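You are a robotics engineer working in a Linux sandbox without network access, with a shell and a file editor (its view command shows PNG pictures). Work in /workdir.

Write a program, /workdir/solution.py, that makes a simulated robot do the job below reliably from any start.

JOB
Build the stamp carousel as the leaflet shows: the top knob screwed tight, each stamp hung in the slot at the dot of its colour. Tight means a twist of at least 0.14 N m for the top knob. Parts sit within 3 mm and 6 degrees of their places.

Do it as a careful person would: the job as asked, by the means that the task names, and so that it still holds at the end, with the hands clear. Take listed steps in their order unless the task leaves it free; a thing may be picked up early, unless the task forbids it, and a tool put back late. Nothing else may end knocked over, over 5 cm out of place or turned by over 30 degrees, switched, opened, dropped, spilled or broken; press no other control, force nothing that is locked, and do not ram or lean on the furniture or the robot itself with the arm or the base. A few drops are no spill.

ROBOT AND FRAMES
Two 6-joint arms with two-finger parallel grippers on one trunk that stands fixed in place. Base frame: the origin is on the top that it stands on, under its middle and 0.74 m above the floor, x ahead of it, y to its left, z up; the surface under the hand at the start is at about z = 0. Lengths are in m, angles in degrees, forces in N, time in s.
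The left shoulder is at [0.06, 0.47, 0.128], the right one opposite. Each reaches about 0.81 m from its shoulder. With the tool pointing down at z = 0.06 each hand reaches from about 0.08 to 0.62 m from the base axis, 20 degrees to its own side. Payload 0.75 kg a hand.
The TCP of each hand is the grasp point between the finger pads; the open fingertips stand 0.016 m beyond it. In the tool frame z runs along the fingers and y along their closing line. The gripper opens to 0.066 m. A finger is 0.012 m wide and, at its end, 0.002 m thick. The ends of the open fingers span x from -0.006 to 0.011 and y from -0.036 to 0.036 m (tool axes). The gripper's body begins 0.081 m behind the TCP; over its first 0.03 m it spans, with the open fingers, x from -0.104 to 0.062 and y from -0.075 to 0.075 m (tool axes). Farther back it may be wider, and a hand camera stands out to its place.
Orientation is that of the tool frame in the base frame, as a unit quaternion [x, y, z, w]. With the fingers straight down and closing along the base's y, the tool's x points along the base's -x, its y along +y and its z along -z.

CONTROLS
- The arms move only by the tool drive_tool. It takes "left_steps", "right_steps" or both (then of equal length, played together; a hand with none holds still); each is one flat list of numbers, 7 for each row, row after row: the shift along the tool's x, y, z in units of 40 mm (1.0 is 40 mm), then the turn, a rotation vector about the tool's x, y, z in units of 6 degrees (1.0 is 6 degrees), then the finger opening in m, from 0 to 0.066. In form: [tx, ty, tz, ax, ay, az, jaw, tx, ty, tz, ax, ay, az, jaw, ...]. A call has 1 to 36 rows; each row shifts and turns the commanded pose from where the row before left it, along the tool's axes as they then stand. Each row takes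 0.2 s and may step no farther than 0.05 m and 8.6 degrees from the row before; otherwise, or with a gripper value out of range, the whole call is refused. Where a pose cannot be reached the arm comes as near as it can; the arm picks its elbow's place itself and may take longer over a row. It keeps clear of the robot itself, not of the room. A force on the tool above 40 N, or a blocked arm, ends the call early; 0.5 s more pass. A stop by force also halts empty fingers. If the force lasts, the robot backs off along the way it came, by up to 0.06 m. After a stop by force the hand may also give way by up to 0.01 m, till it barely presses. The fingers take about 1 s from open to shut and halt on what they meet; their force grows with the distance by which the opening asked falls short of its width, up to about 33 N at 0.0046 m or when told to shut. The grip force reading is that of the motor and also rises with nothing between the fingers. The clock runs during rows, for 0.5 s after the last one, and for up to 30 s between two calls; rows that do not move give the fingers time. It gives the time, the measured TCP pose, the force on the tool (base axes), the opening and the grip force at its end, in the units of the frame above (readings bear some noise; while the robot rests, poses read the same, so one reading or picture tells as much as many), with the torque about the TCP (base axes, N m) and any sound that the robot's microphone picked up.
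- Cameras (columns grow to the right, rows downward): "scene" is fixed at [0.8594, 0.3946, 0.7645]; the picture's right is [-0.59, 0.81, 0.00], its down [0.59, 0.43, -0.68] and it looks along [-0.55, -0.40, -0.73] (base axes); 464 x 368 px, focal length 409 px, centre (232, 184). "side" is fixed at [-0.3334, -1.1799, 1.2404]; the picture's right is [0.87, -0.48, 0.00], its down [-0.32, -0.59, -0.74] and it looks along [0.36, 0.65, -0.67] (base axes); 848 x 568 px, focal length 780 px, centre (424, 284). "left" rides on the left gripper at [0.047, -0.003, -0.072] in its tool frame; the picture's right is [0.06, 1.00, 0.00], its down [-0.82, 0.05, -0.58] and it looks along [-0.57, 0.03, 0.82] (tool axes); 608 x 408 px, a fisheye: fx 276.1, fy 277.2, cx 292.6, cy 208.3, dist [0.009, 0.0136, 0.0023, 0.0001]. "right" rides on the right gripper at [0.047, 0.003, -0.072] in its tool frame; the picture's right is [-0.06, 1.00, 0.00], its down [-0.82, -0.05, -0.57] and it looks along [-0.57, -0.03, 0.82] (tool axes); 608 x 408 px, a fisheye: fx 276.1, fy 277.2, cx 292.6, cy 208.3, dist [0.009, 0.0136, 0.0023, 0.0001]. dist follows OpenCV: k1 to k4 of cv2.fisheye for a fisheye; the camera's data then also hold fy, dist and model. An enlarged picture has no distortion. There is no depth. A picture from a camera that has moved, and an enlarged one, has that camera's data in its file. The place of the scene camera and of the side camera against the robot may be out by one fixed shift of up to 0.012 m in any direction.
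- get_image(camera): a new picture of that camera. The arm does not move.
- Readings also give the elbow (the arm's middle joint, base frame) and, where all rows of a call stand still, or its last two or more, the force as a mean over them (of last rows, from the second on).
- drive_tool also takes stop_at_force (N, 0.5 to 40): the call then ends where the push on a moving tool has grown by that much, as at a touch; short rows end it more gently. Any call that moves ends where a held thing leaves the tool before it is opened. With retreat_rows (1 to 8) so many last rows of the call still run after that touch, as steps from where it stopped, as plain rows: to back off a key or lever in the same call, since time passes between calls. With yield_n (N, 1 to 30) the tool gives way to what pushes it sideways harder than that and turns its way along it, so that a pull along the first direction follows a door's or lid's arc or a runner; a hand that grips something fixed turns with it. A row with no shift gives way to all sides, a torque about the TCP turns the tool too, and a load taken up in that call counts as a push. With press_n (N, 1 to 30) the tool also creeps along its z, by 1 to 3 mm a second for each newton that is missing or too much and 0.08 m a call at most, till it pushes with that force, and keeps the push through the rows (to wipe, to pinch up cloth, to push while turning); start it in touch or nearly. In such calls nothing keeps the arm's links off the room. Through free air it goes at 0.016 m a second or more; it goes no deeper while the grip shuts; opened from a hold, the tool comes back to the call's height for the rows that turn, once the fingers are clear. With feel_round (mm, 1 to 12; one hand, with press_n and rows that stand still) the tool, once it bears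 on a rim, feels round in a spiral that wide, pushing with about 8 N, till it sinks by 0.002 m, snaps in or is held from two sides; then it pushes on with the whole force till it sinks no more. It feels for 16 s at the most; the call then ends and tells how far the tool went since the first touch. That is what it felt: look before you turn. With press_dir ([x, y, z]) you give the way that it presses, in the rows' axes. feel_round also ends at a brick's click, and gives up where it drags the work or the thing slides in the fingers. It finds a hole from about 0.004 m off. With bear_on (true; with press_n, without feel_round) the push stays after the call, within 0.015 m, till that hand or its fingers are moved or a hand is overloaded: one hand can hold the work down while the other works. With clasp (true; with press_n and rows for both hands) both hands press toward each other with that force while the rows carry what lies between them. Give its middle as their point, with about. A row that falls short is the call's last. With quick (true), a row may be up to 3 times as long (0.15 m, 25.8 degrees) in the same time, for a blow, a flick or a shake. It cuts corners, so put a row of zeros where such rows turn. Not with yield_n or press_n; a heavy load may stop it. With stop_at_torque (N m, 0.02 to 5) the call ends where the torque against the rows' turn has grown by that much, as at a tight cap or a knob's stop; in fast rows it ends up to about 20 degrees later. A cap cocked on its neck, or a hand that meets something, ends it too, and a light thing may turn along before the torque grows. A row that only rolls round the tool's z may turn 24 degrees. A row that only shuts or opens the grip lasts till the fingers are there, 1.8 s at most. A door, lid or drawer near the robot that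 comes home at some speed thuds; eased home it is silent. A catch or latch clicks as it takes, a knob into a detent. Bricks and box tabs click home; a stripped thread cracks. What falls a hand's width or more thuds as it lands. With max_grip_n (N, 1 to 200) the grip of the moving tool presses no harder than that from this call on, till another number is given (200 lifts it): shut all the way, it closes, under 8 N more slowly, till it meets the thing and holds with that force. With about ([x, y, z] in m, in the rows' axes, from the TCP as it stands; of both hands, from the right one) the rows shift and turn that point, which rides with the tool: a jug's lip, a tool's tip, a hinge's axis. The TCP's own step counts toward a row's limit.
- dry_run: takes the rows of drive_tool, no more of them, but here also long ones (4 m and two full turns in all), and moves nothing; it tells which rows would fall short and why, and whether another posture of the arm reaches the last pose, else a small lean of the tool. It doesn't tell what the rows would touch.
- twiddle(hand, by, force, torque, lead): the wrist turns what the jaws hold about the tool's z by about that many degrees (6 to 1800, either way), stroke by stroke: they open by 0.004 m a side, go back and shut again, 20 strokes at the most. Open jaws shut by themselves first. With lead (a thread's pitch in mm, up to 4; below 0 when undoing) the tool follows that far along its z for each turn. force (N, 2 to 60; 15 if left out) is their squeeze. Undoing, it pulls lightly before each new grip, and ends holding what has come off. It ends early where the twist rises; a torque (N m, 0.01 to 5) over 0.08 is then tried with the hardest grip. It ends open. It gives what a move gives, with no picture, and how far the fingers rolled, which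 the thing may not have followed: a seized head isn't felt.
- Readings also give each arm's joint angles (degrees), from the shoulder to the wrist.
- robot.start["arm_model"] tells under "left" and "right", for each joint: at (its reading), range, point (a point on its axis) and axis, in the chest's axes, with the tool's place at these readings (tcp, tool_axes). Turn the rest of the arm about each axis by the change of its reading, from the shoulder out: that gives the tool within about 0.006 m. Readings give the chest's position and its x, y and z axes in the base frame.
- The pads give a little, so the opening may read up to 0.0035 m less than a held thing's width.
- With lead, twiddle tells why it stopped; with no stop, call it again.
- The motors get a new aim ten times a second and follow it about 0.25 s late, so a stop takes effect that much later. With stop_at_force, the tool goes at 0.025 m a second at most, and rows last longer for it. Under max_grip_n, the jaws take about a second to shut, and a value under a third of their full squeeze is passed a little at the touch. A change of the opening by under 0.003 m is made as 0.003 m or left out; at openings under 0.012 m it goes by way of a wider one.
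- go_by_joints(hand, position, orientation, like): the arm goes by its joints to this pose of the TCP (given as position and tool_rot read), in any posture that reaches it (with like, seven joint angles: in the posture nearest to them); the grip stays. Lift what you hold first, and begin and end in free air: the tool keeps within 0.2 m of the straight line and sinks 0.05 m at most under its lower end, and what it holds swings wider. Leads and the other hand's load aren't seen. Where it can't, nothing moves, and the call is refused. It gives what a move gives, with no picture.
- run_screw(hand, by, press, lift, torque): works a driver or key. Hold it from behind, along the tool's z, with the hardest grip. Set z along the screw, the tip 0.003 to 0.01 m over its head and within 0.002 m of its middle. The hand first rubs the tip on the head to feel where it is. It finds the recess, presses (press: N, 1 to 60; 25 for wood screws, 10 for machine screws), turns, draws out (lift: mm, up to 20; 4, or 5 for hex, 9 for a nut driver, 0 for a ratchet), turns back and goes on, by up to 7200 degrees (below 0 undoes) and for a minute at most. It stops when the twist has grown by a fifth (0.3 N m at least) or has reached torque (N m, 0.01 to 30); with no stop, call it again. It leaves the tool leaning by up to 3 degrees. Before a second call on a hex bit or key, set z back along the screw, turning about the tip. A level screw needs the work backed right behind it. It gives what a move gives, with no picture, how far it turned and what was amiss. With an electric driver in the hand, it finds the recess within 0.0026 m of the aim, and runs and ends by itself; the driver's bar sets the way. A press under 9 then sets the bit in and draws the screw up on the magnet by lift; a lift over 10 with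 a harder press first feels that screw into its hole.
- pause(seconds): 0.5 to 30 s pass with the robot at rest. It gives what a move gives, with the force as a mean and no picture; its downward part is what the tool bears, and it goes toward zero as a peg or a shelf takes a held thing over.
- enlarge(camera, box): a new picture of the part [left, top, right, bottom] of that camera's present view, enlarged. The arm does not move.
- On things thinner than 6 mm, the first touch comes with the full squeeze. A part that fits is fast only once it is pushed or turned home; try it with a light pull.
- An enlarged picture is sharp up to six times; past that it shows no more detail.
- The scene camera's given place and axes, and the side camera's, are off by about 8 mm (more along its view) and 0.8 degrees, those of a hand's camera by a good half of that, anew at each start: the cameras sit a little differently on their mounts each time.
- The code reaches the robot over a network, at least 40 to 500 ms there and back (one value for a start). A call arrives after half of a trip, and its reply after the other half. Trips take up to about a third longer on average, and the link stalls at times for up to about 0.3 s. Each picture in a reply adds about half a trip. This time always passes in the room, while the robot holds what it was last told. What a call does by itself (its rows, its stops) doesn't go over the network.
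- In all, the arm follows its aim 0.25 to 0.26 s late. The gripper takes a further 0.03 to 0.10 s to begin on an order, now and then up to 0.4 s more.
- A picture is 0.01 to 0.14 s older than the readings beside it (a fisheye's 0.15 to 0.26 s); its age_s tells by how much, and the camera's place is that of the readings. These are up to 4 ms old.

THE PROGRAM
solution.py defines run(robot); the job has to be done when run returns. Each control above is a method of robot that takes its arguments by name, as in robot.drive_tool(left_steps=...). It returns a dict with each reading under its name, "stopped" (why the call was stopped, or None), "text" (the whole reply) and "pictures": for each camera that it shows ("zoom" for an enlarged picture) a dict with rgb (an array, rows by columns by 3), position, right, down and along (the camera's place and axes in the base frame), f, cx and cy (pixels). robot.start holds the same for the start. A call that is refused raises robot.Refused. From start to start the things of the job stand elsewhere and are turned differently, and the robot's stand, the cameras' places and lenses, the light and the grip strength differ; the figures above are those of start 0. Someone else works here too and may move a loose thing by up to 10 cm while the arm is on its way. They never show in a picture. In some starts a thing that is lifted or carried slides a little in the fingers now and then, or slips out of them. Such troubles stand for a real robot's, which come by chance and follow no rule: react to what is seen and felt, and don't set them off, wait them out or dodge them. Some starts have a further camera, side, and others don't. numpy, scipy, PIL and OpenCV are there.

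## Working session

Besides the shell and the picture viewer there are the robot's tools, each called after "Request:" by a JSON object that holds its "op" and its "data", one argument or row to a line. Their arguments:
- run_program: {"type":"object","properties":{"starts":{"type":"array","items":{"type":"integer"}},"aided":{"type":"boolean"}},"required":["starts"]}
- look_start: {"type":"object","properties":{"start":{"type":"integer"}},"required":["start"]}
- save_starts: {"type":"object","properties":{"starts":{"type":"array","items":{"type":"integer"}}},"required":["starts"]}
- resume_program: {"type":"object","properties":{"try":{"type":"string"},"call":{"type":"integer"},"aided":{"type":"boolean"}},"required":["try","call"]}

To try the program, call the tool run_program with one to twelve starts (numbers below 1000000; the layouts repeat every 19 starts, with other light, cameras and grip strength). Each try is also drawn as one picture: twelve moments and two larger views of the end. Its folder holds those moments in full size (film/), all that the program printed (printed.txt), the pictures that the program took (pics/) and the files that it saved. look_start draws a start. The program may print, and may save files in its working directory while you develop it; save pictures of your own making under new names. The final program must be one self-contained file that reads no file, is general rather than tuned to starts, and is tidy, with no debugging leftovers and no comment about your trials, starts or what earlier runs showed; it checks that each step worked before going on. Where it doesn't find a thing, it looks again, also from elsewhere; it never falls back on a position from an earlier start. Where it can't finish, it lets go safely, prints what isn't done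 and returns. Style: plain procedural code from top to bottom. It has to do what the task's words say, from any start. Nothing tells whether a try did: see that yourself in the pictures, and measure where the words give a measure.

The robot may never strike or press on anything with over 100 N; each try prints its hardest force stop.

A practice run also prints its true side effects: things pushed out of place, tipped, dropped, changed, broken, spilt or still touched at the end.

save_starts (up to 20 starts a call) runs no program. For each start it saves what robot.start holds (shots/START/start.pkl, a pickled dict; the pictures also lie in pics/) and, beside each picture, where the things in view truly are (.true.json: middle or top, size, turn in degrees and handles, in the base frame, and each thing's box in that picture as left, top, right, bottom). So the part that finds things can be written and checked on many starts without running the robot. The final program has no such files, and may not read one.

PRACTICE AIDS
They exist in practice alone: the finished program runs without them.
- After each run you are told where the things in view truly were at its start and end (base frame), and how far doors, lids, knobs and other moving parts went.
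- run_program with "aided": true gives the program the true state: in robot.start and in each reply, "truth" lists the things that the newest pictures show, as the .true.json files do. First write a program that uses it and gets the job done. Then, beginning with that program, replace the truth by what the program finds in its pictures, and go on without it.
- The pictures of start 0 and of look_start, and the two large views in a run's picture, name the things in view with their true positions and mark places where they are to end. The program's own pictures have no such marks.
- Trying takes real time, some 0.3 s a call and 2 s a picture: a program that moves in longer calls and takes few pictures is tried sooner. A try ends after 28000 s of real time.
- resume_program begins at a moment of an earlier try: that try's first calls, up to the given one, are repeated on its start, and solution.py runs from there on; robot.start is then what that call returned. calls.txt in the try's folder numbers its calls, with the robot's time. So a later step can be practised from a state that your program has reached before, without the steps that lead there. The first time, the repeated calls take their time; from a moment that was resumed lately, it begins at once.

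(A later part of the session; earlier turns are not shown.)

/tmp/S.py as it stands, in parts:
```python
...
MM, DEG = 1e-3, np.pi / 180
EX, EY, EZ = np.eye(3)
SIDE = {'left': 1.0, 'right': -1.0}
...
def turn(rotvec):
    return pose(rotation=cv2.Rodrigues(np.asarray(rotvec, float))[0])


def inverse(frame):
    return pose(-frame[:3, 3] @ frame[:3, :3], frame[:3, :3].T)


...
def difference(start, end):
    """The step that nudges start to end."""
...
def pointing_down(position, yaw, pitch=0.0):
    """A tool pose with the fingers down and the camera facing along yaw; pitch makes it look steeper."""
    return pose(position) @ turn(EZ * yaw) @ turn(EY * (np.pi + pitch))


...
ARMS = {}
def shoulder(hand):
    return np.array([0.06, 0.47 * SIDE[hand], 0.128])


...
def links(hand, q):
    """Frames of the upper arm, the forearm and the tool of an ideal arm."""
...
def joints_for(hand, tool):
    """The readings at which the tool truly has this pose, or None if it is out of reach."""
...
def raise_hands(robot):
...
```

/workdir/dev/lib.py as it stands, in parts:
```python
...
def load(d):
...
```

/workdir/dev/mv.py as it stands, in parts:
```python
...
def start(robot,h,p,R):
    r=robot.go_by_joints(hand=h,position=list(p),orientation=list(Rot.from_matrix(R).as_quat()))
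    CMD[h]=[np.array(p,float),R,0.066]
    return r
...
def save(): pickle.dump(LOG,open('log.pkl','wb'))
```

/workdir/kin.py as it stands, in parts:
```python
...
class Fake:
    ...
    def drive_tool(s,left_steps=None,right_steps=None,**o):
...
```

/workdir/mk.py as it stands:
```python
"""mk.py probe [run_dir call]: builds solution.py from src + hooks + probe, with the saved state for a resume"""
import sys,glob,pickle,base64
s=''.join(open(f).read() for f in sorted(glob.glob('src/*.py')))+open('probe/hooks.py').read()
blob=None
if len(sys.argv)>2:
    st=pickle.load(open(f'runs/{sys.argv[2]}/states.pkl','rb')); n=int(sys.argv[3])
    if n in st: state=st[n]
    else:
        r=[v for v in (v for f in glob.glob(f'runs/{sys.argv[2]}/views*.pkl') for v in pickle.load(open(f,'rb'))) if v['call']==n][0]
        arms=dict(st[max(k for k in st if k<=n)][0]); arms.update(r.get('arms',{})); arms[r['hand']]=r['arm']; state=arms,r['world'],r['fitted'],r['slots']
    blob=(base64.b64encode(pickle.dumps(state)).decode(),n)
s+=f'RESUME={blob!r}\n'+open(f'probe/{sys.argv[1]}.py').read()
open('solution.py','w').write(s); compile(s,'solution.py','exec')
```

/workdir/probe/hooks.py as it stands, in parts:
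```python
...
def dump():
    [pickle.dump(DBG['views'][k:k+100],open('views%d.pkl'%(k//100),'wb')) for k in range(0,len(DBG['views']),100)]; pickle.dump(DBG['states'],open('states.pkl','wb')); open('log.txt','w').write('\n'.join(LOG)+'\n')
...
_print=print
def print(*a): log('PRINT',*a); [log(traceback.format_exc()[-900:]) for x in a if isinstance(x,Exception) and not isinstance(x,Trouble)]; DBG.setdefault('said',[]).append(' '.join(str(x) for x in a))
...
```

```bash
cd /workdir && cat src/l_steps.py; sed -n 186,200p src/g_room.py
```

```text
# ---------------------------------------------------------------- the steps of the leaflet

STROKE = 280 * DEG
TIGHT, WRIST_FRICTION = 0.14, 0.07  # N m


def spot_cost(spot):
    """How ill a spot suits the carousel: both hands should reach it, with room all round for hanging stamps."""
    names = [name for name in WORLD if name != 'foot' and name not in FITTED and name not in BOARDS]
    way = np.linspace(WORLD['foot'][:3, 3], spot, 12)
    gaps = np.minimum(distances(way + EZ * 0.01, names) - 0.01, [off_board(point) for point in way])
    around = min(distances(spot + np.outer([0.02, 0.06, 0.1], EZ), names))
    right, left = (np.linalg.norm((spot - shoulder(hand))[:2]) for hand in ('right', 'left'))
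    shortfalls = np.array([0.12 - around, 0.228 - np.linalg.norm(spot), right - 0.465, 0.7 * (left - 0.545)])
    return np.inf if gaps.min() < min(gaps[0], 0.07) else np.linalg.norm(np.maximum(shortfalls, 0))


def set_foot(robot):
    """Slides the foot, with most of its weight taken, to where both hands can work on it."""
    spots = [np.array([x, y, 0]) for x in np.arange(0.18, 0.36, 0.005) for y in np.arange(-0.12, 0.08, 0.005)]
    spot = min(spots, key=lambda spot: spot_cost(spot) + 0.01 * np.linalg.norm(spot - WORLD['foot'][:3, 3]))
    if spot_cost(WORLD['foot'][:3, 3]) <= spot_cost(spot) + 0.012:
        return
    ways = ways_to_hold('foot', WORLD['foot'])
    grip = cheapest(ways, ways_to_hold('foot', pose(spot)))[1]
    if grip is None:
        return
    if not grasp(robot, 'foot', grip, ways[grip][1]):
        raise Trouble('the foot has moved')
    hand = grip[0]
    start = tool_now(hand)
    end = pose(spot - frame_of('foot')[:3, 3]) @ start
    for tool in (pose(EZ * 0.016) @ start, pose(EZ * 0.016) @ end, end):
        slide(robot, hand, tool, 0.008, learn=False)
    let_go(robot, hand)
    move_carousel(WORLD['foot'][:3, 3])
    check_carousel(robot, hand)


def rod_lookouts(hand, over):
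    """Two tool poses near this one from which the rod's tip shows past the load and the fingers, at a wide angle."""
    arm, spheres, spots = ARMS[hand], carried_spheres(hand), []
    view = dict(arm['lens'], hand=hand, q=arm['q'], width=arm['width'])
    place_camera(view)
    view['clear'] = cv2.erode(without(view, [arm['load']])['clear'], np.ones((17, 17), np.uint8))
    for gap in (0.018, 0.03, 0.045, 0.065):
        for shift in ring(HULLS[arm['load']][:, 0].max() + gap, -0.045 * (arm['load'] == 'plate'), 48)[0]:
            q, view['camera'] = joints_for(hand, pose(shift) @ over), pose(shift) @ over @ arm['mount']
            sight = unit(apply(WORLD['foot'], EZ * ROD_TIP) - view['camera'][:3, 3])
            can_rise = joints_for(hand, pose((*shift[:2], 0.015)) @ over) is not None
            if q is not None and can_rise and sight @ view['camera'][:3, 2] > 0.55 and \
                    shown_edges(view, 'tip', WORLD['foot'])[3] == 1 and room(hand, q, spheres, WORLD) > 0.01:
                cramped = max(0, 1 - room(hand, q, spheres, all_but('foot', *FITTED)) / 0.05)
                spots.append((shift, sight, np.linalg.norm(shift) + 0.03 * strain(q) + 0.2 * cramped))
    if len(spots) < 2:
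        raise Trouble('the rod cannot be seen past the ' + arm['load'])

    def cost(pair):
        shifts, sights, efforts = zip(*pair)
        return 0.06 / (np.linalg.norm(np.cross(*sights)) + 0.01) + 0.4 * np.linalg.norm(sum(shifts)) + sum(efforts)

    tools = [pose(shift) @ over for shift, _, _ in min(combinations(spots, 2), key=cost)]
    return sorted(tools, key=lambda tool: np.linalg.norm((tool - tool_now(hand))[:3, 3]))


def find_rod(robot, hand, over):
    """Looks at the rod's tip from two sides and returns where it is."""
    views = []
    for tool in rod_lookouts(hand, over):
        travel(robot, hand, tool)
        view = look_closely(robot, hand, apply(WORLD['foot'], EZ * 0.16), 0.018)
        views.append(without(view, [ARMS[hand]['load']]))
    fits = [fit('tip', pose(shift) @ WORLD['foot'], views, (3, 3, 2), 0.01, (*NARROW, 0.4, 0.3))
            for shift in np.vstack([np.zeros(3), np.eye(3), -np.eye(3)]) * 2 * MM]
    frame = max(fits, key=lambda frame: quality('tip', frame, views))
    if quality('tip', frame, views) < 0.5:
        raise Trouble('the rod is not where it was')
    move_carousel(frame[:3, 3])
    return apply(frame, EZ * ROD_TIP)


def hover_over_rod(robot, hand):
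    """Brings the load over the rod, and returns the tool's pose there and the rod's tip."""
    arm = ARMS[hand]
    tool = threading_pose(hand, arm['load'], arm['held'])[1]
    if tool is None:
        raise Trouble('the %s cannot be fitted in this grip' % arm['load'])
    tip = pose(find_rod(robot, hand, aligned(hand, tool, pose(apply(WORLD['foot'], EZ * (ROD_TIP + 0.02))))))
    travel(robot, hand, pose(EZ * 0.016) @ aligned(hand, tool, tip))
    check_load(robot, hand)
    slide(robot, hand, pose(EZ * 0.008) @ aligned(hand, tool, tip))
    arm['way_out'] = pose(EZ * 0.02) @ aligned(hand, tool, tip)
    return tool, tip


def load_height(hand):
    return frame_of(ARMS[hand]['load'])[2, 3]


def catch_rod(robot, hand, tool, tip):
    """Lowers the load until its bore takes the rod; where it sits on the tip, it is tried again a little aside."""
    for aside in [np.zeros(3)] * 2 + list(ring(1.2 * MM, 0, 7)[0][[0, 3, 6, 2, 5, 1, 4]]):
        settle(robot, hand, pose(aside + EZ * 0.003) @ aligned(hand, tool, tip), 0.8 * MM)
        slide(robot, hand, pose(aside - EZ * 0.007) @ aligned(hand, tool, tip), 0.004, learn=False)
        check_load(robot, hand)
        if load_height(hand) < tip[2, 3] - 0.0032:
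            return
        slide(robot, hand, pose(aside + EZ * 0.007) @ aligned(hand, tool, tip), learn=False)
    raise Trouble('the %s does not go over the rod' % ARMS[hand]['load'])


def lower_on_rod(robot, hand, tool, tip, height, enough):
    """Lowers the load along the rod toward a height, until it is low enough.

    Where it catches, the hand feels round; where it is wedged, it is eased up and set straight."""
    arm = ARMS[hand]
    for _ in range(5):
        if load_height(hand) < enough:
            break
        feel_along(robot, hand, aligned(hand, tool, pose((*tip[:2, 3], height))))
        check_load(robot, hand)
        caught_at = load_height(hand)
        if caught_at < enough:
            break
        send(robot, hand, [arm['aim']] * 3, press_n=5, feel_round=2, press_dir=(-tool_now(hand)[2, :3]).tolist())
        synchronise(robot, hand)
        check_load(robot, hand)
        if load_height(hand) < min(caught_at - 0.008, THREAD_END - 0.003):
            tip[:2, 3] = frame_of(arm['load'])[:2, 3]
        elif load_height(hand) >= enough:
            settle(robot, hand, aligned(hand, tool, pose((*tip[:2, 3], load_height(hand) + 0.003))), 0.8 * MM)
    if load_height(hand) >= enough:
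        raise Trouble('the %s sticks on the rod' % arm['load'])


def inspect(robot, hand, name):
    """Looks at a part that has been let go on the carousel, and counts it as fitted if it is in its place."""
    if name != 'plate':
        check_carousel(robot, hand)
    note_part(name, [look_at(robot, hand, name, WORLD[name])])


def thread_on(robot, name):
    """Slips a part over the rod and lowers it onto the one below."""
    hand = bring(robot, name)
    tool, tip = hover_over_rod(robot, hand)
    catch_rod(robot, hand, tool, tip)
    lower_on_rod(robot, hand, tool, tip, THREAD_END - 0.008, THREAD_END - 0.0025)
    lower_on_rod(robot, hand, tool, tip, SEATS[name] - 0.002, SEATS[name] + 0.006)
    let_go(robot, hand)
    inspect(robot, hand, name)


def roll(robot, hand, angle, pace, **options):
    """Turns the tool about its own z, by about pace a row."""
    arm, count = ARMS[hand], int(abs(angle) / pace) + 1
    row = [0, 0, 0, 0, 0, angle / count / (6 * DEG), arm['jaw']]
    reply = robot.drive_tool(**{hand + '_steps': row * count}, **options)
    take_readings(reply, hand)
    arm['order'] = arm['order'] - np.eye(6)[5] * SIDE[hand] * angle
    arm['aim'] = arm['aim'] @ turn(EZ * angle)
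    if reply['stopped']:
        synchronise(robot, hand)
    return reply


def stroke_left(hand):
    """How far the wrist can still turn clockwise."""
    return STROKE / 2 + SIDE[hand] * ARMS[hand]['q'][5]


def find_knob(robot, hand):
    """Measures where the knob stands on the rod."""
    view = look_at(robot, hand, 'knob', WORLD['knob'])
    frame = fit('knob', level(WORLD['knob'], WORLD['knob'][2, 3]), [view], (6, 6, 3), 0.3, (*WIDE, 0.5))
    if not recognised('knob', frame, [view]):
        raise Trouble('the knob is not where it was')
    WORLD['knob'] = level(frame, frame[2, 3])
    move_carousel(frame[:3, 3])


def regrip_knob(robot, hand):
    """Winds the open fingers back and shuts them on the knob, right over the rod and bearing lightly on it."""
    set_jaw(robot, hand, opening_for('knob'))
    roll(robot, hand, stroke_left(hand) - STROKE, 23 * DEG)
    find_knob(robot, hand)
    ARMS[hand]['held'] = hold('knob', 0)
    goal = aligned(hand, tool_now(hand), WORLD['knob'])
    for _ in range(8):
        if np.all(np.abs((inverse(goal) @ tool_now(hand))[:3, 3]) < np.array([0.6, 1.0, 2.0]) * MM):
            break
        slide(robot, hand, goal)
    set_jaw(robot, hand, 0.0)
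    if not still_held(hand):
        raise Trouble('the fingers missed the knob')
    slide(robot, hand, pose(-EZ * 0.003) @ tool_now(hand), learn=False)


def tighten(robot, hand):
    """Runs the knob down stroke by stroke and then twists it tight."""
    for _ in range(16):
        resists = roll(robot, hand, stroke_left(hand), 8 * DEG, stop_at_torque=0.1)['stopped']
        regrip_knob(robot, hand)
        if resists and WORLD['knob'][2, 3] < SEATS['knob'] + 2 * MM:
            twist = 0
            for _ in range(9):
                twist = max(twist, roll(robot, hand, 5 * DEG, DEG)[hand + '_torque'][2])
                if twist > TIGHT + 2 * WRIST_FRICTION:
                    break
            if twist > TIGHT + WRIST_FRICTION:
                return
    raise Trouble('the knob does not come tight')


def screw_on(robot, name):
    """Sets the knob on the rod, unless it is there already, and screws it tight."""
    if is_on_carousel(name):
        hand = grasp_from_above(robot, name, 0)
    else:
        hand = bring(robot, name)
        catch_rod(robot, hand, *hover_over_rod(robot, hand))
    WORLD[name] = frame_of(name)
    ARMS[hand].update(load=None, way_out=None)
    tighten(robot, hand)
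    FITTED.append(name)
    back_off(robot, hand)
    check_carousel(robot, hand)


def along_slot(hand, tool, slot, out, rise):
    """The tool's pose that holds the stamp so far outside and above the place in a slot."""
    place = place_of(slot)
    return pose(place[:3, 0] * out + EZ * rise) @ aligned(hand, tool, place)


def look_in_slot(robot, hand, slot):
    """Measures the plate and the held stamp, of which only the head shows while its neck is in a slot."""
    arm = ARMS[hand]
    view = load_view(robot, hand)
    held = fit('head', arm['held'], [view], (2, 0.7, 2), 0.3, (*NARROW, 0.5))
    if edge_support(view, 'head', held)[0] < 0.5:
        raise Trouble('the %s stamp has slipped in the fingers' % arm['load'])
    arm['held'] = held
    check_carousel(robot, hand)
    arm['way_out'] = along_slot(hand, tool_now(hand), slot, SLOT_RUN, SLOT_RISE)


def enter_slot(robot, hand, slot):
    """Brings the held stamp's neck into a slot."""
    arm = ARMS[hand]
    tool = hanging_pose(hand, arm['load'], place_of(slot), arm['held'])[1]
    if tool is None:
        raise Trouble('the %s stamp cannot be hung in this grip' % arm['load'])
    travel(robot, hand, along_slot(hand, tool, slot, SLOT_RUN, SLOT_RISE))
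    check_load(robot, hand)
    check_carousel(robot, hand)
    outer, near, inner = (along_slot(hand, tool, slot, out, SLOT_RISE) for out in (SLOT_RUN, 0.028, 0.004))
    if np.linalg.norm((outer - tool_now(hand))[:3, 3]) > 0.02:
        raise Trouble('the carousel has moved')
    arm['way_out'] = outer
    slide(robot, hand, near, 0.007)
    slide(robot, hand, inner, 0.007, learn=False)


def turn_plate(robot, hand, angle):
    """Turns the plate by the neck of the held stamp."""
    if angle != 0:
        spins = [WORLD['foot'] @ turn(EZ * angle * f) @ inverse(WORLD['foot'])
                 for f in eased(4 + int(abs(angle) / (3 * DEG)))]
        path = [joints_for(hand, spin @ tool_now(hand)) for spin in spins]
        if any(q is None for q in path):
            raise Trouble('the %s hand cannot turn the plate' % hand)
        run_path(robot, hand, path, False)
        WORLD['plate'], ARMS[hand]['way_out'] = spins[-1] @ WORLD['plate'], spins[-1] @ ARMS[hand]['way_out']
        move_carousel(WORLD['foot'][:3, 3])


def leave(robot, hand):
    """Takes the load back out of the carousel."""
    if ARMS[hand]['way_out'] is not None:
        slide(robot, hand, ARMS[hand]['way_out'], learn=False)
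        ARMS[hand]['way_out'] = None


def reach_slot(robot, hand, name):
    """Brings the held stamp's neck into its slot. A slot that is not handy is turned nearer by way of another."""
    for _ in range(7):
        _, slot, angle = next_turn(hand, name, ARMS[hand]['held'])
        enter_slot(robot, hand, slot)
        turn_plate(robot, hand, angle)
        if slot == name:
            return
        look_in_slot(robot, hand, slot)
        leave(robot, hand)
    raise Trouble('the plate does not turn')


def hang(robot, name):
    """Hangs a stamp in the slot at its dot. One that hangs badly is set right."""
    if is_on_carousel(name):
        hand = grasp_from_above(robot, name, 45 * DEG)
        ARMS[hand]['way_out'] = along_slot(hand, tool_now(hand), name, SLOT_RUN, SLOT_RISE)
        slide(robot, hand, pose(EZ * 0.006) @ tool_now(hand), learn=False)
    else:
        hand = bring(robot, name)
        reach_slot(robot, hand, name)
    for _ in range(4):
        look_in_slot(robot, hand, name)
        if (inverse(place_of(name)) @ frame_of(name) @ pose(EZ * HEAD_UNDERSIDE))[0, 3] < 0.7 * MM:
            break
        slide(robot, hand, along_slot(hand, tool_now(hand), name, -1.2 * MM, 0.005), 0.007, learn=False)
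    slide(robot, hand, along_slot(hand, tool_now(hand), name, -0.8 * MM, -0.5 * MM), 0.007, learn=False)
    let_go(robot, hand)
    inspect(robot, hand, name)




def set_jaw(robot, hand, opening):
    ARMS[hand]['jaw'] = opening
    send(robot, hand, [ARMS[hand]['aim']] * 3)


def strain(q):
    """A cost for postures near the ends of the joints' ranges or with a stretched arm."""
    return (np.maximum(0, np.r_[45 * DEG - q[2], q[2] - 150 * DEG, abs(q[3]) - 45 * DEG, 30 * DEG - q[4],
                                q[4] - 112 * DEG, abs(q[5]) - 120 * DEG] / (25 * DEG)) ** 2).sum() + 0.05 * abs(q[5])
```

```bash
cd /workdir && python - <<'E'
import json,glob,numpy as np
from PIL import Image,ImageDraw
for f in sorted(glob.glob('runs/045_start240/pics/*.json')):
    n=int(f.split('/')[-1][:3])
    if n>=301 and 'left' not in f:
        j=json.load(open(f)); print(f.split('/')[-1],j['position'],np.round(j['along'],2),np.round(j['right'],2))
fs=['301_zoom','303_zoom','332_zoom','334_zoom','381_zoom','383_zoom','424_zoom','426_zoom','431_right','433_right','435_right','438_right']
o=Image.new('RGB',(1280,3*300))
for k,f in enumerate(fs):
    im=Image.open(f'runs/045_start240/pics/{f}.png').convert('RGB'); im.thumbnail((320,300)); ImageDraw.Draw(im).text((3,3),f,fill='yellow'); o.paste(im,(k%4*320,k//4*300))
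o.save('/tmp/a.png')
E
cat src/j_plan.py
```

```text
301_zoom.json [0.1932, -0.475, 0.1581] [ 0.32  0.51 -0.8 ] [-0.82  0.58  0.04]
303_zoom.json [0.1926, -0.4769, 0.1217] [ 0.33  0.5  -0.8 ] [-0.81  0.58  0.03]
316_right.json [0.1751, -0.0284, 0.3714] [ 0.45 -0.11 -0.89] [ 0.21  0.98 -0.01]
318_right.json [0.2467, -0.139, 0.3164] [ 0.43  0.2  -0.88] [-0.37  0.93  0.03]
320_right.json [0.3364, -0.2124, 0.3794] [ 0.21  0.47 -0.86] [-0.89  0.46  0.03]
322_right.json [0.4102, -0.2703, 0.386] [-0.12  0.2  -0.97] [-0.72 -0.69 -0.05]
326_right.json [0.2741, -0.2893, 0.3967] [ 0.1  -0.09 -0.99] [ 0.53  0.85 -0.02]
328_right.json [0.3723, -0.1402, 0.3953] [-0.13 -0.21 -0.97] [ 0.97 -0.21 -0.08]
332_zoom.json [0.1876, -0.402, 0.157] [ 0.34 -0.4  -0.85] [0.77 0.64 0.01]
334_zoom.json [0.1899, -0.4004, 0.1241] [ 0.34 -0.42 -0.84] [0.78 0.62 0.01]
346_right.json [0.104, -0.1445, 0.3812] [ 0.44  0.43 -0.78] [-0.61  0.79  0.09]
348_right.json [0.1896, -0.2593, 0.3144] [ 0.14  0.65 -0.75] [-0.95  0.3   0.08]
350_right.json [0.3031, -0.2987, 0.3704] [-0.29  0.62 -0.73] [-0.93 -0.37  0.04]
352_right.json [0.3172, -0.3921, 0.3847] [-0.13  0.37 -0.92] [-0.94 -0.35 -0.01]
355_right.json [0.3535, -0.3368, 0.3863] [-0.38  0.05 -0.92] [ 0.05 -1.   -0.08]
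358_right.json [0.1782, -0.3835, 0.3916] [ 0.31  0.11 -0.94] [-0.3   0.95  0.01]
360_right.json [0.2669, -0.2077, 0.393] [ 0.19 -0.32 -0.93] [ 0.81  0.59 -0.04]
381_zoom.json [0.1587, -0.4823, 0.1716] [ 0.44  0.41 -0.8 ] [-0.67  0.75  0.02]
383_zoom.json [0.1516, -0.4834, 0.1716] [ 0.45  0.41 -0.79] [-0.67  0.74  0.01]
389_right.json [0.1366, -0.069, 0.3658] [ 0.52  0.14 -0.84] [-0.22  0.98  0.02]
391_right.json [0.2117, -0.2052, 0.3103] [ 0.35  0.45 -0.82] [-0.73  0.68  0.06]
393_right.json [0.3235, -0.2517, 0.3722] [-0.01  0.61 -0.8 ] [-1.    0.04  0.05]
395_right.json [0.3519, -0.3454, 0.3856] [ 0.01  0.29 -0.96] [-1.    0.04 -0.  ]
397_right.json [0.383, -0.3038, 0.382] [-0.28  0.18 -0.94] [-0.33 -0.94 -0.08]
401_right.json [0.2252, -0.3263, 0.3937] [ 0.21 -0.07 -0.98] [ 0.2   0.98 -0.03]
403_right.json [0.3271, -0.167, 0.394] [-0.02 -0.32 -0.95] [ 0.99  0.15 -0.07]
424_zoom.json [0.1525, -0.4844, 0.1717] [ 0.4   0.43 -0.81] [-0.7   0.72  0.04]
426_zoom.json [0.1426, -0.4859, 0.1716] [ 0.39  0.44 -0.81] [-0.7   0.71  0.05]
431_right.json [0.2831, -0.0646, 0.372] [ 0.47 -0.03 -0.88] [0.15 0.99 0.05]
433_right.json [0.2868, -0.0658, 0.371] [ 0.47 -0.03 -0.88] [0.15 0.99 0.05]
435_right.json [0.2876, -0.0658, 0.3718] [ 0.47 -0.02 -0.88] [0.16 0.99 0.05]
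438_right.json [0.2893, -0.0651, 0.3682] [ 0.46  0.03 -0.89] [0.1  0.99 0.08]
441_right.json [0.3788, -0.0541, 0.3635] [-0.08 -0.65 -0.75] [ 0.94 -0.31  0.17]
443_right.json [0.3729, -0.0588, 0.3636] [-0.15 -0.65 -0.75] [ 0.92 -0.36  0.13]
465_right.json [0.3458, -0.1576, 0.2737] [ 0.42  0.52 -0.74] [-0.69  0.72  0.12]
467_right.json [0.3565, -0.1568, 0.1568] [ 0.17  0.67 -0.72] [-0.96  0.28  0.04]
469_right.json [0.2801, -0.1364, 0.1833] [-0.17  0.59 -0.79] [-0.94 -0.34 -0.05]
471_right.json [0.2462, -0.0414, 0.1955] [-0.09  0.65 -0.75] [-0.84 -0.45 -0.29]
473_right.json [0.2259, 0.102, 0.2416] [-0.55  0.18 -0.82] [ 0.   -0.98 -0.21]
477_right.json [0.1576, 0.023, 0.2563] [-0.06  0.54 -0.84] [-0.98 -0.2  -0.06]
480_right.json [0.2517, 0.0228, 0.2095] [-0.14  0.56 -0.81] [-0.97 -0.23  0.  ]
# ---------------------------------------------------------------- choosing grips

# Where the pads take each thing: height on its axis, radius there, how far the fingertips reach past, and how wide
# they open for it (mm). A stamp is taken by its head, or by its neck where it lies in a tight corner.
GRIPS = {part: np.array(grip) * MM for part, grip in {
    'foot': (95, 4, 8, 44), 'column': (56, 11, 7, 38), 'bearing': (6, 16, 5, 48), 'plate': (17.5, 13, 7, 42),
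    'collar': (12, 10, 7, 36), 'dish': (10, 27, 7, 66), 'knob': (11, 15, 7, 46), 'stamp': (56, 12, 6, 40),
    'neck': (31, 4.5, 4.5, 21)}.items()}
SLIGHT_LEANS = np.array([0, -15, 15, -28, 28, -42, 42]) * DEG
STEEP_LEANS = np.array([-55, 55, -70, 70, -90, 90, -107, 107, -125, 125, -138, 138]) * DEG
STAND_OFF, LIFT, SLOT_RUN, SLOT_RISE, SHOVE_JAW = 0.06, EZ * 0.025, 0.042, 0.008, 0.004


def hold(part, lean):
    """The thing's pose in the tool's frame when the fingers come at it leaning by this much from its axis."""
    height, _, depth, _ = GRIPS[part]
    if part != 'neck':
        to_end = height if abs(lean) < 90 * DEG else SECTIONS[part][:, 1].max() - height
        short_of_end = (to_end - 0.8 * MM - 5 * MM * abs(np.sin(lean))) / max(abs(np.cos(lean)), 0.5)
        depth = np.clip(short_of_end, depth / 2, depth)
    across = 0.0 if part == 'knob' and lean == 0 else 0.0038
    return pose((across, 0, 0.016 - depth)) @ turn(-EY * (np.pi + lean)) @ pose(-EZ * height)


def opening_for(part):
    return GRIPS[part][3]


def best_pose(hand, name, part, frame, held, shifts=(LIFT,), penalty=lambda tool: 0):
    """The cost and the pose of the tool that holds the thing at the frame most easily, in any spin about its axis.

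    The tool must also be able to back off, and to take the thing along each of the shifts. A grip that has been
    taken already may do with less room than one that is being planned."""
    spheres, names = hand_spheres(opening_for(part)), all_but(name)
    if ARMS[hand]['load'] == name:
        spheres[:, 3] -= 1.8 * MM
    options = []
    for spin in np.arange(0, 360, 10) * DEG + np.arctan2(frame[2, 1], frame[2, 0]):
        tool = frame @ turn(EZ * spin) @ inverse(held)
        if abs(tool[2, 1]) < 0.52 and tool[2, 2] < -0.3 and joints_for(hand, tool) is not None:
            stops = [tool @ pose(-EZ * STAND_OFF * f) for f in (0, 0.3, 1)] + [pose(shift) @ tool for shift in shifts]
            qs = [joints_for(hand, stop) for stop in stops]
            if all(q is not None for q in qs):
                options.append((max(strain(q) for q in qs) + 6 * tool[2, 1] ** 2 + penalty(tool), tool, qs))
    best = np.inf, None
    for cost, tool, qs in sorted(options, key=lambda option: option[0]):
        if cost < best[0] and room(hand, qs[0], spheres, names) > 0.3 * MM:
            points = np.vstack([apply(true_tool(hand, q), spheres[:, :3]) for q in qs[:2]])
            gaps = np.minimum(distances(points, all_but(name, *BOARDS)), robot_distances(points))
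            gap = (gaps - np.tile(spheres[:, 3], 2)).min()
            cost += max(0, 1 - gap / 0.012) ** 2
            if cost < best[0] and gap > 2 * MM and all(room(hand, q, spheres, names) > 1.5 * MM for q in qs[1:]):
                best = cost, tool
    return best


def hanging_pose(hand, name, place, held):
    """The cost and the pose of the tool that holds a stamp in a slot on the arm's side, with the camera outside."""
    facing = place[:3, 0] @ unit((shoulder(hand) - WORLD['foot'][:3, 3]) * [1, 1, 0])
    if facing < -0.1:
        return np.inf, None
    tool = place @ turn(EZ * (1.5 * np.pi - np.arctan2(held[1, 1], held[1, 0]))) @ inverse(held)
    outer = pose(place[:3, 0] * SLOT_RUN + EZ * SLOT_RISE) @ tool
    qs = [joints_for(hand, stop) for stop in (tool, outer, tool @ pose(-EZ * STAND_OFF))]
    spheres = hand_spheres(opening_for('stamp'))
    if any(q is None for q in qs) or room(hand, qs[0], spheres, FITTED[:len(STACK)]) < 0:
        return np.inf, None
    in_the_way = all_but(name, 'foot', *FITTED) + ['knob']
    gap = room(hand, qs[1], np.vstack([spheres, load_spheres(name, held)]), in_the_way)
    cost = max(map(strain, qs)) + 2 * max(0, 1 - gap / 0.022) ** 2 + (1 - facing) ** 2
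    return (cost, tool) if gap > 0.008 else (np.inf, None)


def turn_costs(hand, name, held, count):
    """For so many places round the plate, the cost of entering a slot at one of them and turning it to another."""
    costs = np.array([hanging_pose(hand, name, slot_place(WORLD['plate'], 2 * np.pi * k / count), held)[0]
                      for k in range(count)])
    table = np.full((count, count), np.inf)
    for start in range(count):
        for step in range(-count // 4, count // 4 + 1):
            passed = costs[np.linspace(start, start + step, abs(step) + 1).round().astype(int) % count]
            table[start, (start + step) % count] = (passed[0] + passed.max() + passed[-1] + abs(step) / count) / 3
    return table


def next_turn(hand, name, held, count=72):
    """The cost, the slot and the angle of the next turn of the plate, which is made with the held stamp's neck.

    Turns by other empty slots bring the stamp's own slot to the hand; a turn by its own brings the next one."""
    waiting = [name] + [other for other in STAMPS if other != name and not is_on_carousel(other)]
    table = turn_costs(hand, name, held, count)
    tables = [np.roll(table, -SLOTS[slot] * count // 8, (0, 1)) for slot in waiting]
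    further = np.zeros(count)
    for own in (1, 0)[len(waiting) == 1:]:
        options = [tables[own] + np.minimum(further, 4)]
        for _ in range(6):
            further = np.min(options, axis=(0, 2))
            options[1:] = [other + 0.4 + further for other in tables[own + 1:]]
    first = np.array(options)[:, 0]
    slot, step = np.unravel_index(first.argmin(), first.shape)
    return first.min(), waiting[slot], ((step / count + 0.5) % 1 - 0.5) * 2 * np.pi


def threading_pose(hand, name, held):
    """The cost and the pose of the tool that holds a part in its place on the rod."""
    place = place_of(name)
    return best_pose(hand, name, name, place, held, [EZ * (ROD_TIP + 0.025 - place[2, 3])])


def ways_to_fit(name):
    """The cost of each grip in which the part can be put in its place."""
    ways = {}
    for hand in SIDE:
        for lean in SLIGHT_LEANS[:1 if name == 'knob' else None]:
            held = hold(kind(name), lean)
            if name in STAMPS:
                cost = 0.3 * next_turn(hand, name, held, 32)[0] + abs(lean)
            else:
                cost = threading_pose(hand, name, held)[0]
            if np.isfinite(cost):
                ways[hand, kind(name), lean] = cost, None
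    return ways


def off_table(point):
    """How far a point lies outside the middle of the table, where things are safe from its edges."""
    return outside(abs(point[0] - 0.33) - 0.2, abs(point[1]) - 0.52)


def free_spots(name):
    """A few roomy spots on the table or a board, well apart, where the thing can be put down."""
    radius = HULLS[kind(name)][:, 0].max()
    spots = np.array([(x, y, 0) for x in np.arange(0.14, 0.52, 0.015) for y in np.arange(-0.5, 0.51, 0.015)])
    gaps = np.min([distances(spots + EZ * z, all_but(name, *BOARDS)) for z in (0.005, 0.05, 0.1)]
                  + [robot_distances(spots) - 0.03], axis=0) - radius
    borders = np.array([off_board(spot) for spot in spots])
    reaches = np.hypot(spots[:, 0] - shoulder('left')[0], np.abs(spots[:, 1]) - shoulder('left')[1])
    merits = np.minimum(gaps, 0.08) + np.minimum(np.abs(borders), 0.05) - 0.3 * np.abs(reaches - 0.36)
    result = []
    for k in np.argsort(-merits):
        apart = all(np.linalg.norm(spots[k] - spot) > 0.12 for spot in result)
        if apart and gaps[k] > 0.03 and abs(borders[k]) > radius + 0.02:
            result.append(spots[k] + EZ * BOARD_TOP * (borders[k] < 0))
    return result[:10]


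def lying_at(name, spot, heading):
    return resting(name, pose(spot) @ turn(EZ * heading) @ turn(EY * np.pi / 2)
                   @ pose(-EZ * SECTIONS[kind(name)][:, 1].max() / 2), spot[2])


def ways_to_hold(name, frame, shifts=(LIFT,)):
    """The cost and tool pose of each grip (hand, part, lean) that works on the thing at the frame."""
    hands = [hand for hand in SIDE if np.linalg.norm(frame[:3, 3] - shoulder(hand)) < 0.72]
    grips = [(hand, kind(name), lean) for hand in hands for lean in (*SLIGHT_LEANS, *STEEP_LEANS)]
    if name in STAMPS and is_lying(frame):
        grips += [(hand, 'neck', lean * DEG) for hand in hands for lean in (-90, 90, -107)]
    ways = {grip: best_pose(grip[0], name, grip[1], frame, hold(*grip[1:]), shifts) for grip in grips}
    return {grip: way for grip, way in ways.items() if way[1] is not None}


def ways_to_take(name, frame):
    """The ways to hold a thing, at a higher cost where the arm could hardly lift it past the carousel."""
    ways = ways_to_hold(name, frame)
    for (hand, part, lean), (cost, tool) in ways.items():
        spheres = np.vstack([hand_spheres(opening_for(part)), load_spheres(name, hold(part, lean))])
        rise = straight_path(hand, pose(LIFT) @ tool, raised(hand, pose(LIFT) @ tool, 0.22)) or []
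        if any(room(hand, q, spheres, ['foot', *FITTED]) < 0.007 for q in rise):
            ways[hand, part, lean] = cost + 1.5, tool
    return ways


def cheapest(first, second):
    """The cost and the grip of the easiest carry between two sets of ways."""
    return min(((first[grip][0] + second[grip][0] + 0.3 * np.sin(grip[2]) ** 2 + 0.5 * (grip[1] == 'neck'), grip)
                for grip in first if grip in second), default=(np.inf, None))


def next_carry(name):
    """The next carry on the way to the part's place: its grip (None if there is none), the tool's pose for it, and
    the pose in which the part has to be put down for a new grip (None if this grip will do)."""
    onward = [(0.0, None, ways_to_fit(name))]
    if not onward[0][2]:
        raise Trouble('no hand reaches the place of the ' + title(name))
    starts = [WORLD[name]] + ([flipped(name, WORLD[name])] if name in EITHER_WAY_UP else [])
    starts = [(frame, ways_to_take(name, frame)) for frame in starts]
    for stage in ('upright', 'lying', None):
        cost, frame, ways, grip, rest = min(
            ((further + carry[0], frame, ways, carry[1], rest) for frame, ways in starts
             for further, rest, there in onward for carry in [cheapest(ways, there)]), key=lambda option: option[0])
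        if cost < (2.5 if stage == 'upright' else 3.5 if stage else np.inf):
            WORLD[name] = frame
            return grip, ways[grip][1], rest
        rests = []
        if stage == 'upright':
            spots = free_spots(name)
            rests = [pose(spot) for spot in spots]
        elif stage == 'lying' and name != 'plate':
            near = sorted(spots, key=lambda spot: np.linalg.norm(spot - WORLD[name][:3, 3]))[:4]
            rests = [lying_at(name, spot, heading) for spot in near for heading in np.arange(8) * 45 * DEG]
        for rest in rests:
            ways = ways_to_hold(name, rest)
            from_there = min(further + cheapest(ways, there)[0] for further, _, there in onward)
            onward.append((1.1 + np.linalg.norm((rest - WORLD[name])[:2, 3]) + from_there, rest, ways))
    return None, None, None


def ways_out(name):
    """Level shifts that give a thing more space without running it into another or toward an edge, the best first."""
    centre, body = middle(name, WORLD[name]), load_spheres(name, WORLD[name])[:, :3]
    others = all_but(name, *BOARDS)

    def gap(points):
        return min(distances(points, others).min(), robot_distances(points).min())

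    def space(shift):
        return gap(centre + shift + np.outer([0.03, 0.08], EZ))

    shifts = [shift for length in (0.04, 0.07) for shift in ring(length, 0, 24)[0]
              if space(shift) > space(0) + 0.005 and off_table(centre + shift) <= max(off_table(centre), 0)
              and all(gap(body + shift * f) > min(gap(body), 0) - 2 * MM for f in (0.2, 0.4, 0.7, 1))]
    return sorted(shifts, key=space, reverse=True)


def best_shove(name):
    """The hand and the tool's first and last pose that push a hemmed-in thing toward open space, or None."""
    spheres, centre = hand_spheres(SHOVE_JAW), middle(name, WORLD[name])

    def free(hand, tool, names, backs=(0, 0.2, 0.5, 1)):
        qs = (joints_for(hand, tool @ pose(-EZ * STAND_OFF * f)) for f in backs)
        return all(q is not None and room(hand, q, spheres, names) > MM for q in qs)

    for shift, rise, pitch, yaw in product(ways_out(name), (0, 0.006), np.array([0, -25, 25, -38, -48]) * DEG,
                                           np.arange(0, 360, 20) * DEG):
        start = pointing_down(centre + EZ * rise, yaw, pitch) @ inverse(FINGERTIPS)
        while distances(apply(start, spheres[:, :3]), [name]).min() < 0.005:
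            start = pose(-unit(shift) * 0.003) @ start
        end = pose(shift + unit(shift) * 0.006) @ start
        for hand in SIDE:
            between = (nudge(start, difference(start, end) * f) for f in (0.2, 0.4, 0.6, 0.8))
            if free(hand, start, WORLD) and free(hand, end, all_but(name)) and \
                    all(free(hand, tool, all_but(name), [0]) for tool in between):
                return hand, start, end
    return None
```

View /tmp/a.png

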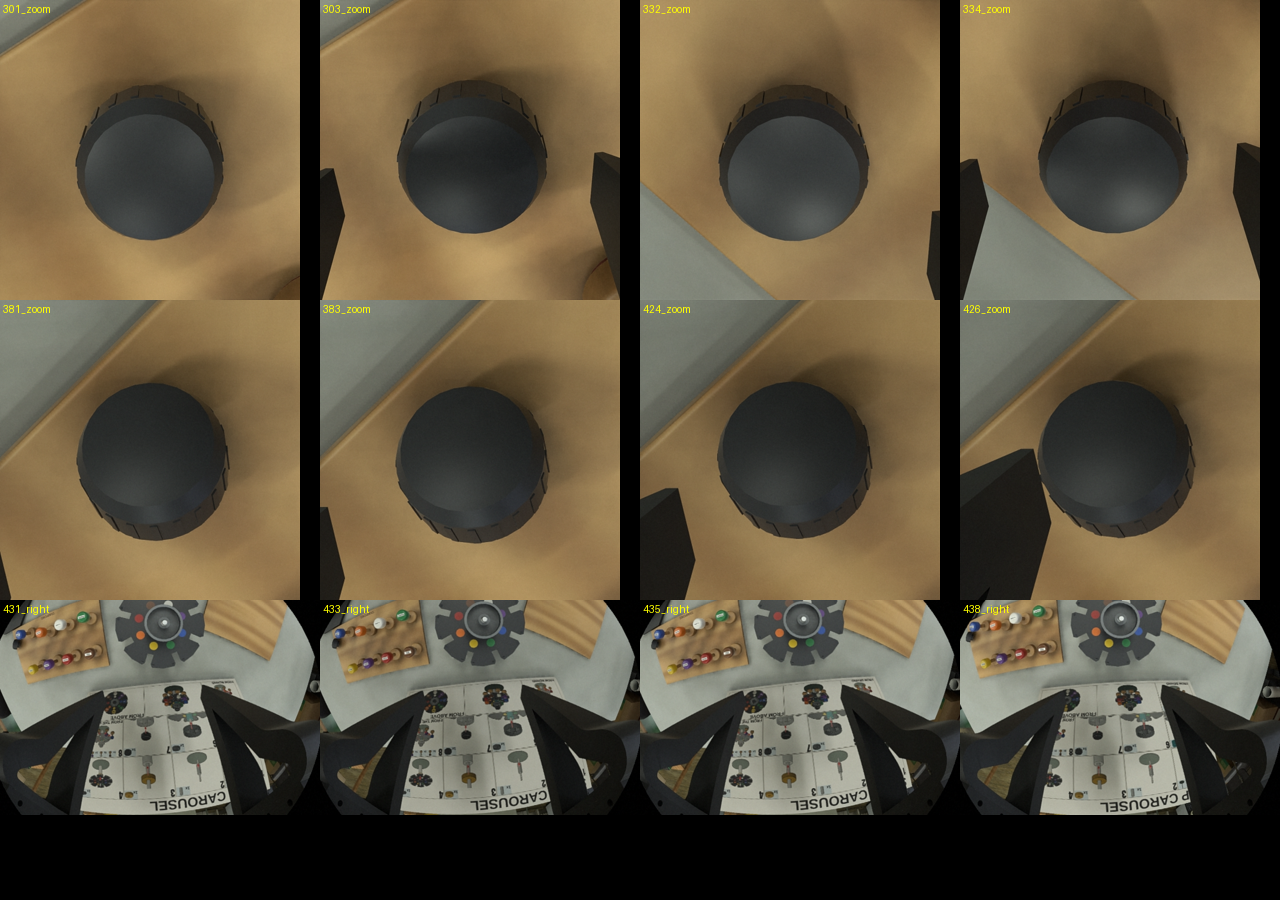

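```bash
cd /workdir && grep -h "TEXT" runs/04[0-4]*/log.txt | cut -d' ' -f3- | sed 's/[0-9.]\+/N/g' | sort | uniq -c | sort -rn | head -20; cat > solution.py <<'E'
def run(robot):
    print(robot.start['text'])
    print(sorted(robot.start))
    for k in range(2):
        r=robot.dry_run(right_steps=[0,0,0.25,0,0,0,0.046]*3); print('DRY',r['text'],sorted(r))
        r=robot.drive_tool(right_steps=[0,0,0.25,0,0,0,0.046]*3); print([l for l in r['text'].split('\n') if not l.startswith(('left','chest'))])
E
```

```text
     23 taken
     23 right joints allow a turn about the tool's z of: [N, -N]
     23 left joints allow a turn about the tool's z of: [N, -N]
     23 N times; it has an f, cx and cy of its own
     13 stopped in row N (left hand): it sank and bears again, or is held from two sides; the commanded pose is now the measured
      7 the right tool went since the first touch: [-N, -N, -N]
      7 the left tool went since the first touch: [N, N, -N]
      7 stopped in row N (right hand): the force on the tool changed by as much as was asked; the commanded pose now lies on the
      7 stopped in row N (right hand): it sank and bears again, or is held from two sides; the commanded pose is now the measure
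      6 the left tool went since the first touch: [-N, N, -N]
      6 stopped in row N (right hand): the torque grew by the amount asked; the commanded pose is now the measured one
      4 the left tool went since the first touch: [N, -N, -N]
      3 the right tool went since the first touch: [N, N, -N]
      3 the right tool went since the first touch: [-N, N, -N]
      3 stopped in row N (left hand): the held thing left the tool; the commanded pose is now the measured one
      2 the left tool went since the first touch: [-N, -N, -N]
      1 the right tool went since the first touch: [N, -N, -N]
      1 stopped in row N (left hand): the force on the tool changed by as much as was asked; the commanded pose now lies on the 
      1 right hand would fall short: row N, N, N, N, N, N, N, N, N, N, N, N, N, N (row N: the arm would meet the 
      1 right hand out of reach, approached as far as the arm can: row N (row N: the arm can't take that pose from this posture;
```

Request:
{"op": "resume_program", "data": {
  "try": "045_start240",
  "call": 270
}}

```text
start 240: the program ran to its end; ended at 476 s after 4 calls; force stops 0; side effects: none; picture: runs/048_start240/film.png
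truly, at the start (base frame, m): carousel foot middle [0.265, -0.04, 0.083], turned -90.0 degrees; chrome column middle [0.301, 0.268, 0.038], turned -109.0 degrees; brass bearing middle [0.355, 0.273, 0.01], turned 157.0 degrees; slotted plate middle [0.213, 0.178, 0.02], turned -109.0 degrees; teal collar middle [0.187, 0.306, 0.018], turned -109.0 degrees; clip dish middle [0.284, -0.481, 0.016], turned 53.0 degrees; round stamp middle [0.3, -0.25, 0.04], turned -90.0 degrees; round stamp middle [0.22, -0.308, 0.04], turned -90.0 degrees; round stamp middle [0.3, -0.366, 0.04], turned -90.0 degrees; round stamp middle [0.22, -0.192, 0.04], turned -90.0 degrees; round stamp middle [0.202, -0.378, 0.04], turned -103.0 degrees; round stamp middle [0.3, -0.308, 0.04], turned -90.0 degrees; round stamp middle [0.22, -0.25, 0.04], turned -90.0 degrees; round stamp middle [0.3, -0.192, 0.04], turned -90.0 degrees; top knob middle [0.22, -0.438, 0.019], turned 0.0 degrees; stamp board middle [0.255, -0.32, 0.004], turned -90.0 degrees
truly, at the end (base frame, m): carousel foot middle [0.265, -0.04, 0.083], turned -90.0 degrees; chrome column middle [0.265, -0.04, 0.05], turned -117.0 degrees; brass bearing middle [0.265, -0.041, 0.085], turned 106.0 degrees; slotted plate middle [0.265, -0.04, 0.102], turned -114.0 degrees; teal collar middle [0.265, -0.04, 0.124], turned -153.0 degrees; clip dish middle [0.265, -0.04, 0.144], turned -147.0 degrees; round stamp middle [0.3, -0.25, 0.04], turned -90.0 degrees; round stamp middle [0.22, -0.308, 0.04], turned -90.0 degrees; round stamp middle [0.3, -0.366, 0.04], turned -90.0 degrees; round stamp middle [0.22, -0.192, 0.04], turned -90.0 degrees; round stamp middle [0.202, -0.378, 0.04], turned -104.0 degrees; round stamp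 middle [0.3, -0.308, 0.04], turned -90.0 degrees; round stamp middle [0.22, -0.25, 0.04], turned -90.0 degrees; round stamp middle [0.3, -0.192, 0.04], turned -90.0 degrees; top knob middle [0.22, -0.438, 0.019], turned 0.0 degrees; stamp board middle [0.255, -0.32, 0.004], turned -90.0 degrees
 (row 3: the arm would meet the robot's body; short by 0.003 m and 0.0 degrees)
right joints allow a turn about the tool's z of: [100.0, 0.0]
chest position: [0.0001, -0.0, 0.1279]
chest axes: [[1.0, 0.0, 0.0], [0.0, 1.0, 0.0], [0.0, 0.0, 1.0]]
['arm_model', 'chest axes', 'chest position', 'clock', 'left_elbow', 'left_finger_force', 'left_gripper_width', 'left_joint angles', 'left_position', 'left_tool_rot', 'left_torque', 'left_wrist_force', 'pictures', 'right hand out of reach, approached as far as the arm can', "right joints allow a turn about the tool's z of", 'right_elbow', 'right_finger_force', 'right_gripper_width', 'right_joint angles', 'right_position', 'right_tool_rot', 'right_torque', 'right_wrist_force', 'stopped', 'text']
DRY right hand would fall short: row 1, 2, 3 (row 1: the arm would meet the robot's body; short by 0.01 m and 0.0 degrees; no clear posture reaches the last pose from here; it does with the tool turned by [-13.0, 8.0, 0.0] degrees about the base axes) ['pictures', 'right hand would fall short', 'stopped', 'text']
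['clock: 475.4', 'right_position: [0.2199, -0.4356, 0.0415]', 'right_tool_rot: [-0.484, 0.875, 0.02, 0.008]', 'right_wrist_force: [-0.1, -0.5, 3.6]', 'right_torque: [-0.06, 0.21, 0.03]', 'right_gripper_width: 0.0461', 'right_finger_force: 0.1', 'right_joint angles: [9.2, -25.2, 0.0, 153.0, 3.1, 52.3, -50.6]', 'right_elbow: [-0.013, -0.4822, 0.425]', "right hand out of reach, approached as far as the arm can: row 1 (row 1: the arm would meet the robot's body; short by 0.01 m and 0.0 degrees)", "right joints allow a turn about the tool's z of: [100.0, 0.0]"]
DRY right hand would fall short: row 1, 2, 3 (row 1: the arm would meet the robot's body; short by 0.01 m and 0.0 degrees; no clear posture reaches the last pose from here; it does with the tool turned by [-13.0, 8.0, 0.0] degrees about the base axes) ['pictures', 'right hand would fall short', 'stopped', 'text']
['clock: 476.3', 'right_position: [0.2199, -0.4356, 0.0415]', 'right_tool_rot: [-0.484, 0.875, 0.02, 0.008]', 'right_wrist_force: [-0.7, -0.1, 3.2]', 'right_torque: [-0.04, 0.2, 0.05]', 'right_gripper_width: 0.0461', 'right_finger_force: 0.0', 'right_joint angles: [9.2, -25.2, 0.0, 153.0, 3.1, 52.3, -50.6]', 'right_elbow: [-0.013, -0.4822, 0.425]', "right hand out of reach, approached as far as the arm can: row 1 (row 1: the arm would meet the robot's body; short by 0.01 m and 0.0 degrees)", "right joints allow a turn about the tool's z of: [100.0, 0.0]"]
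```

```bash
cd /workdir && grep -l "right hand out of reach\|left hand out of reach" runs/0[34]*/log.txt | while read f; do echo $f; grep -h -B3 "hand out of reach" $f | cut -c1-200 | head -5; done; cat > probe/p11.py <<'E'
def run(robot):
    import re
    raise_hands(robot)
    rng=np.random.default_rng(int(robot.start['left_position'][0]*1e4)); data=[]; t0=time.time()
    while time.time()-t0<420:
        hand='right' if rng.random()<0.7 else 'left'; s=SIDE[hand]
        u=rng.random()
        if u<0.55: c=shoulder(hand)*[1,1,0]; r=rng.uniform(0.08,0.24); a=rng.uniform(-110,110)*DEG
        elif u<0.9: c=np.zeros(3); r=rng.uniform(0.04,0.22); a=rng.uniform(-100,100)*DEG
        else: c=shoulder(hand)*[1,1,0]; r=rng.uniform(0.2,0.65); a=rng.uniform(-90,90)*DEG
        p=c+[r*np.cos(a),r*np.sin(a),rng.choice([rng.uniform(0.01,0.1),rng.uniform(0.01,0.35)])]
        tool=pointing_down(p,rng.uniform(-np.pi,np.pi),rng.choice([0,rng.uniform(-70,70)])*DEG)@turn(EX*rng.normal()*8*DEG)
        q=joints_for(hand,tool)
        if q is None: continue
        q0=ARMS[hand]['order']; qs=[q0+(1-(1-t)**1.7)*(q-q0) for t in np.arange(1,31)/30]
        aim=ARMS[hand]['aim']; rows=[]; jaw=rng.choice([0.066,0.044,0.02])
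        for x in qs:
            nxt=links(hand,x)[2]; d=difference(np.eye(4),inverse(aim)@nxt); rows+=[*(d[:3]/0.04),*(d[3:]/(6*DEG)),jaw]; aim=nxt
        try: text=robot.dry_run(**{hand+'_steps':[float(v) for v in rows]})['text']
        except Exception as e: text='REFUSED '+str(e)
        data.append((hand,np.array(qs),jaw,text))
    pickle.dump(data,open('dry.pkl','wb')); _print(len(data))
E
python mk.py p11
```

```text
runs/038_start225/log.txt
379   roll 5 q6 -132 tz 0.26 [-0 1 8] w27.6 g23
380   roll 5 q6 -126 tz 0.27 [2 4 11] w27.6 g24
381   roll 5 q6 -122 tz 0.43 [2 5 12] w27.6 g24
382 TEXT right hand out of reach, approached as far as the arm can: row 1 (row 1: the arm can't take that pose from this posture;
runs/044_start215/log.txt
365   roll 5 q6 -127 tz 0.28 [2 3 12] w26.9 g27
366   roll 5 q6 -122 tz 0.24 [0 2 9] w26.9 g26
367   roll 5 q6 -118 tz 0.41 [1 1 7] w26.9 g27
368 TEXT right hand out of reach, approached as far as the arm can: row 1 (row 1: the arm can't take that pose from this posture;
```

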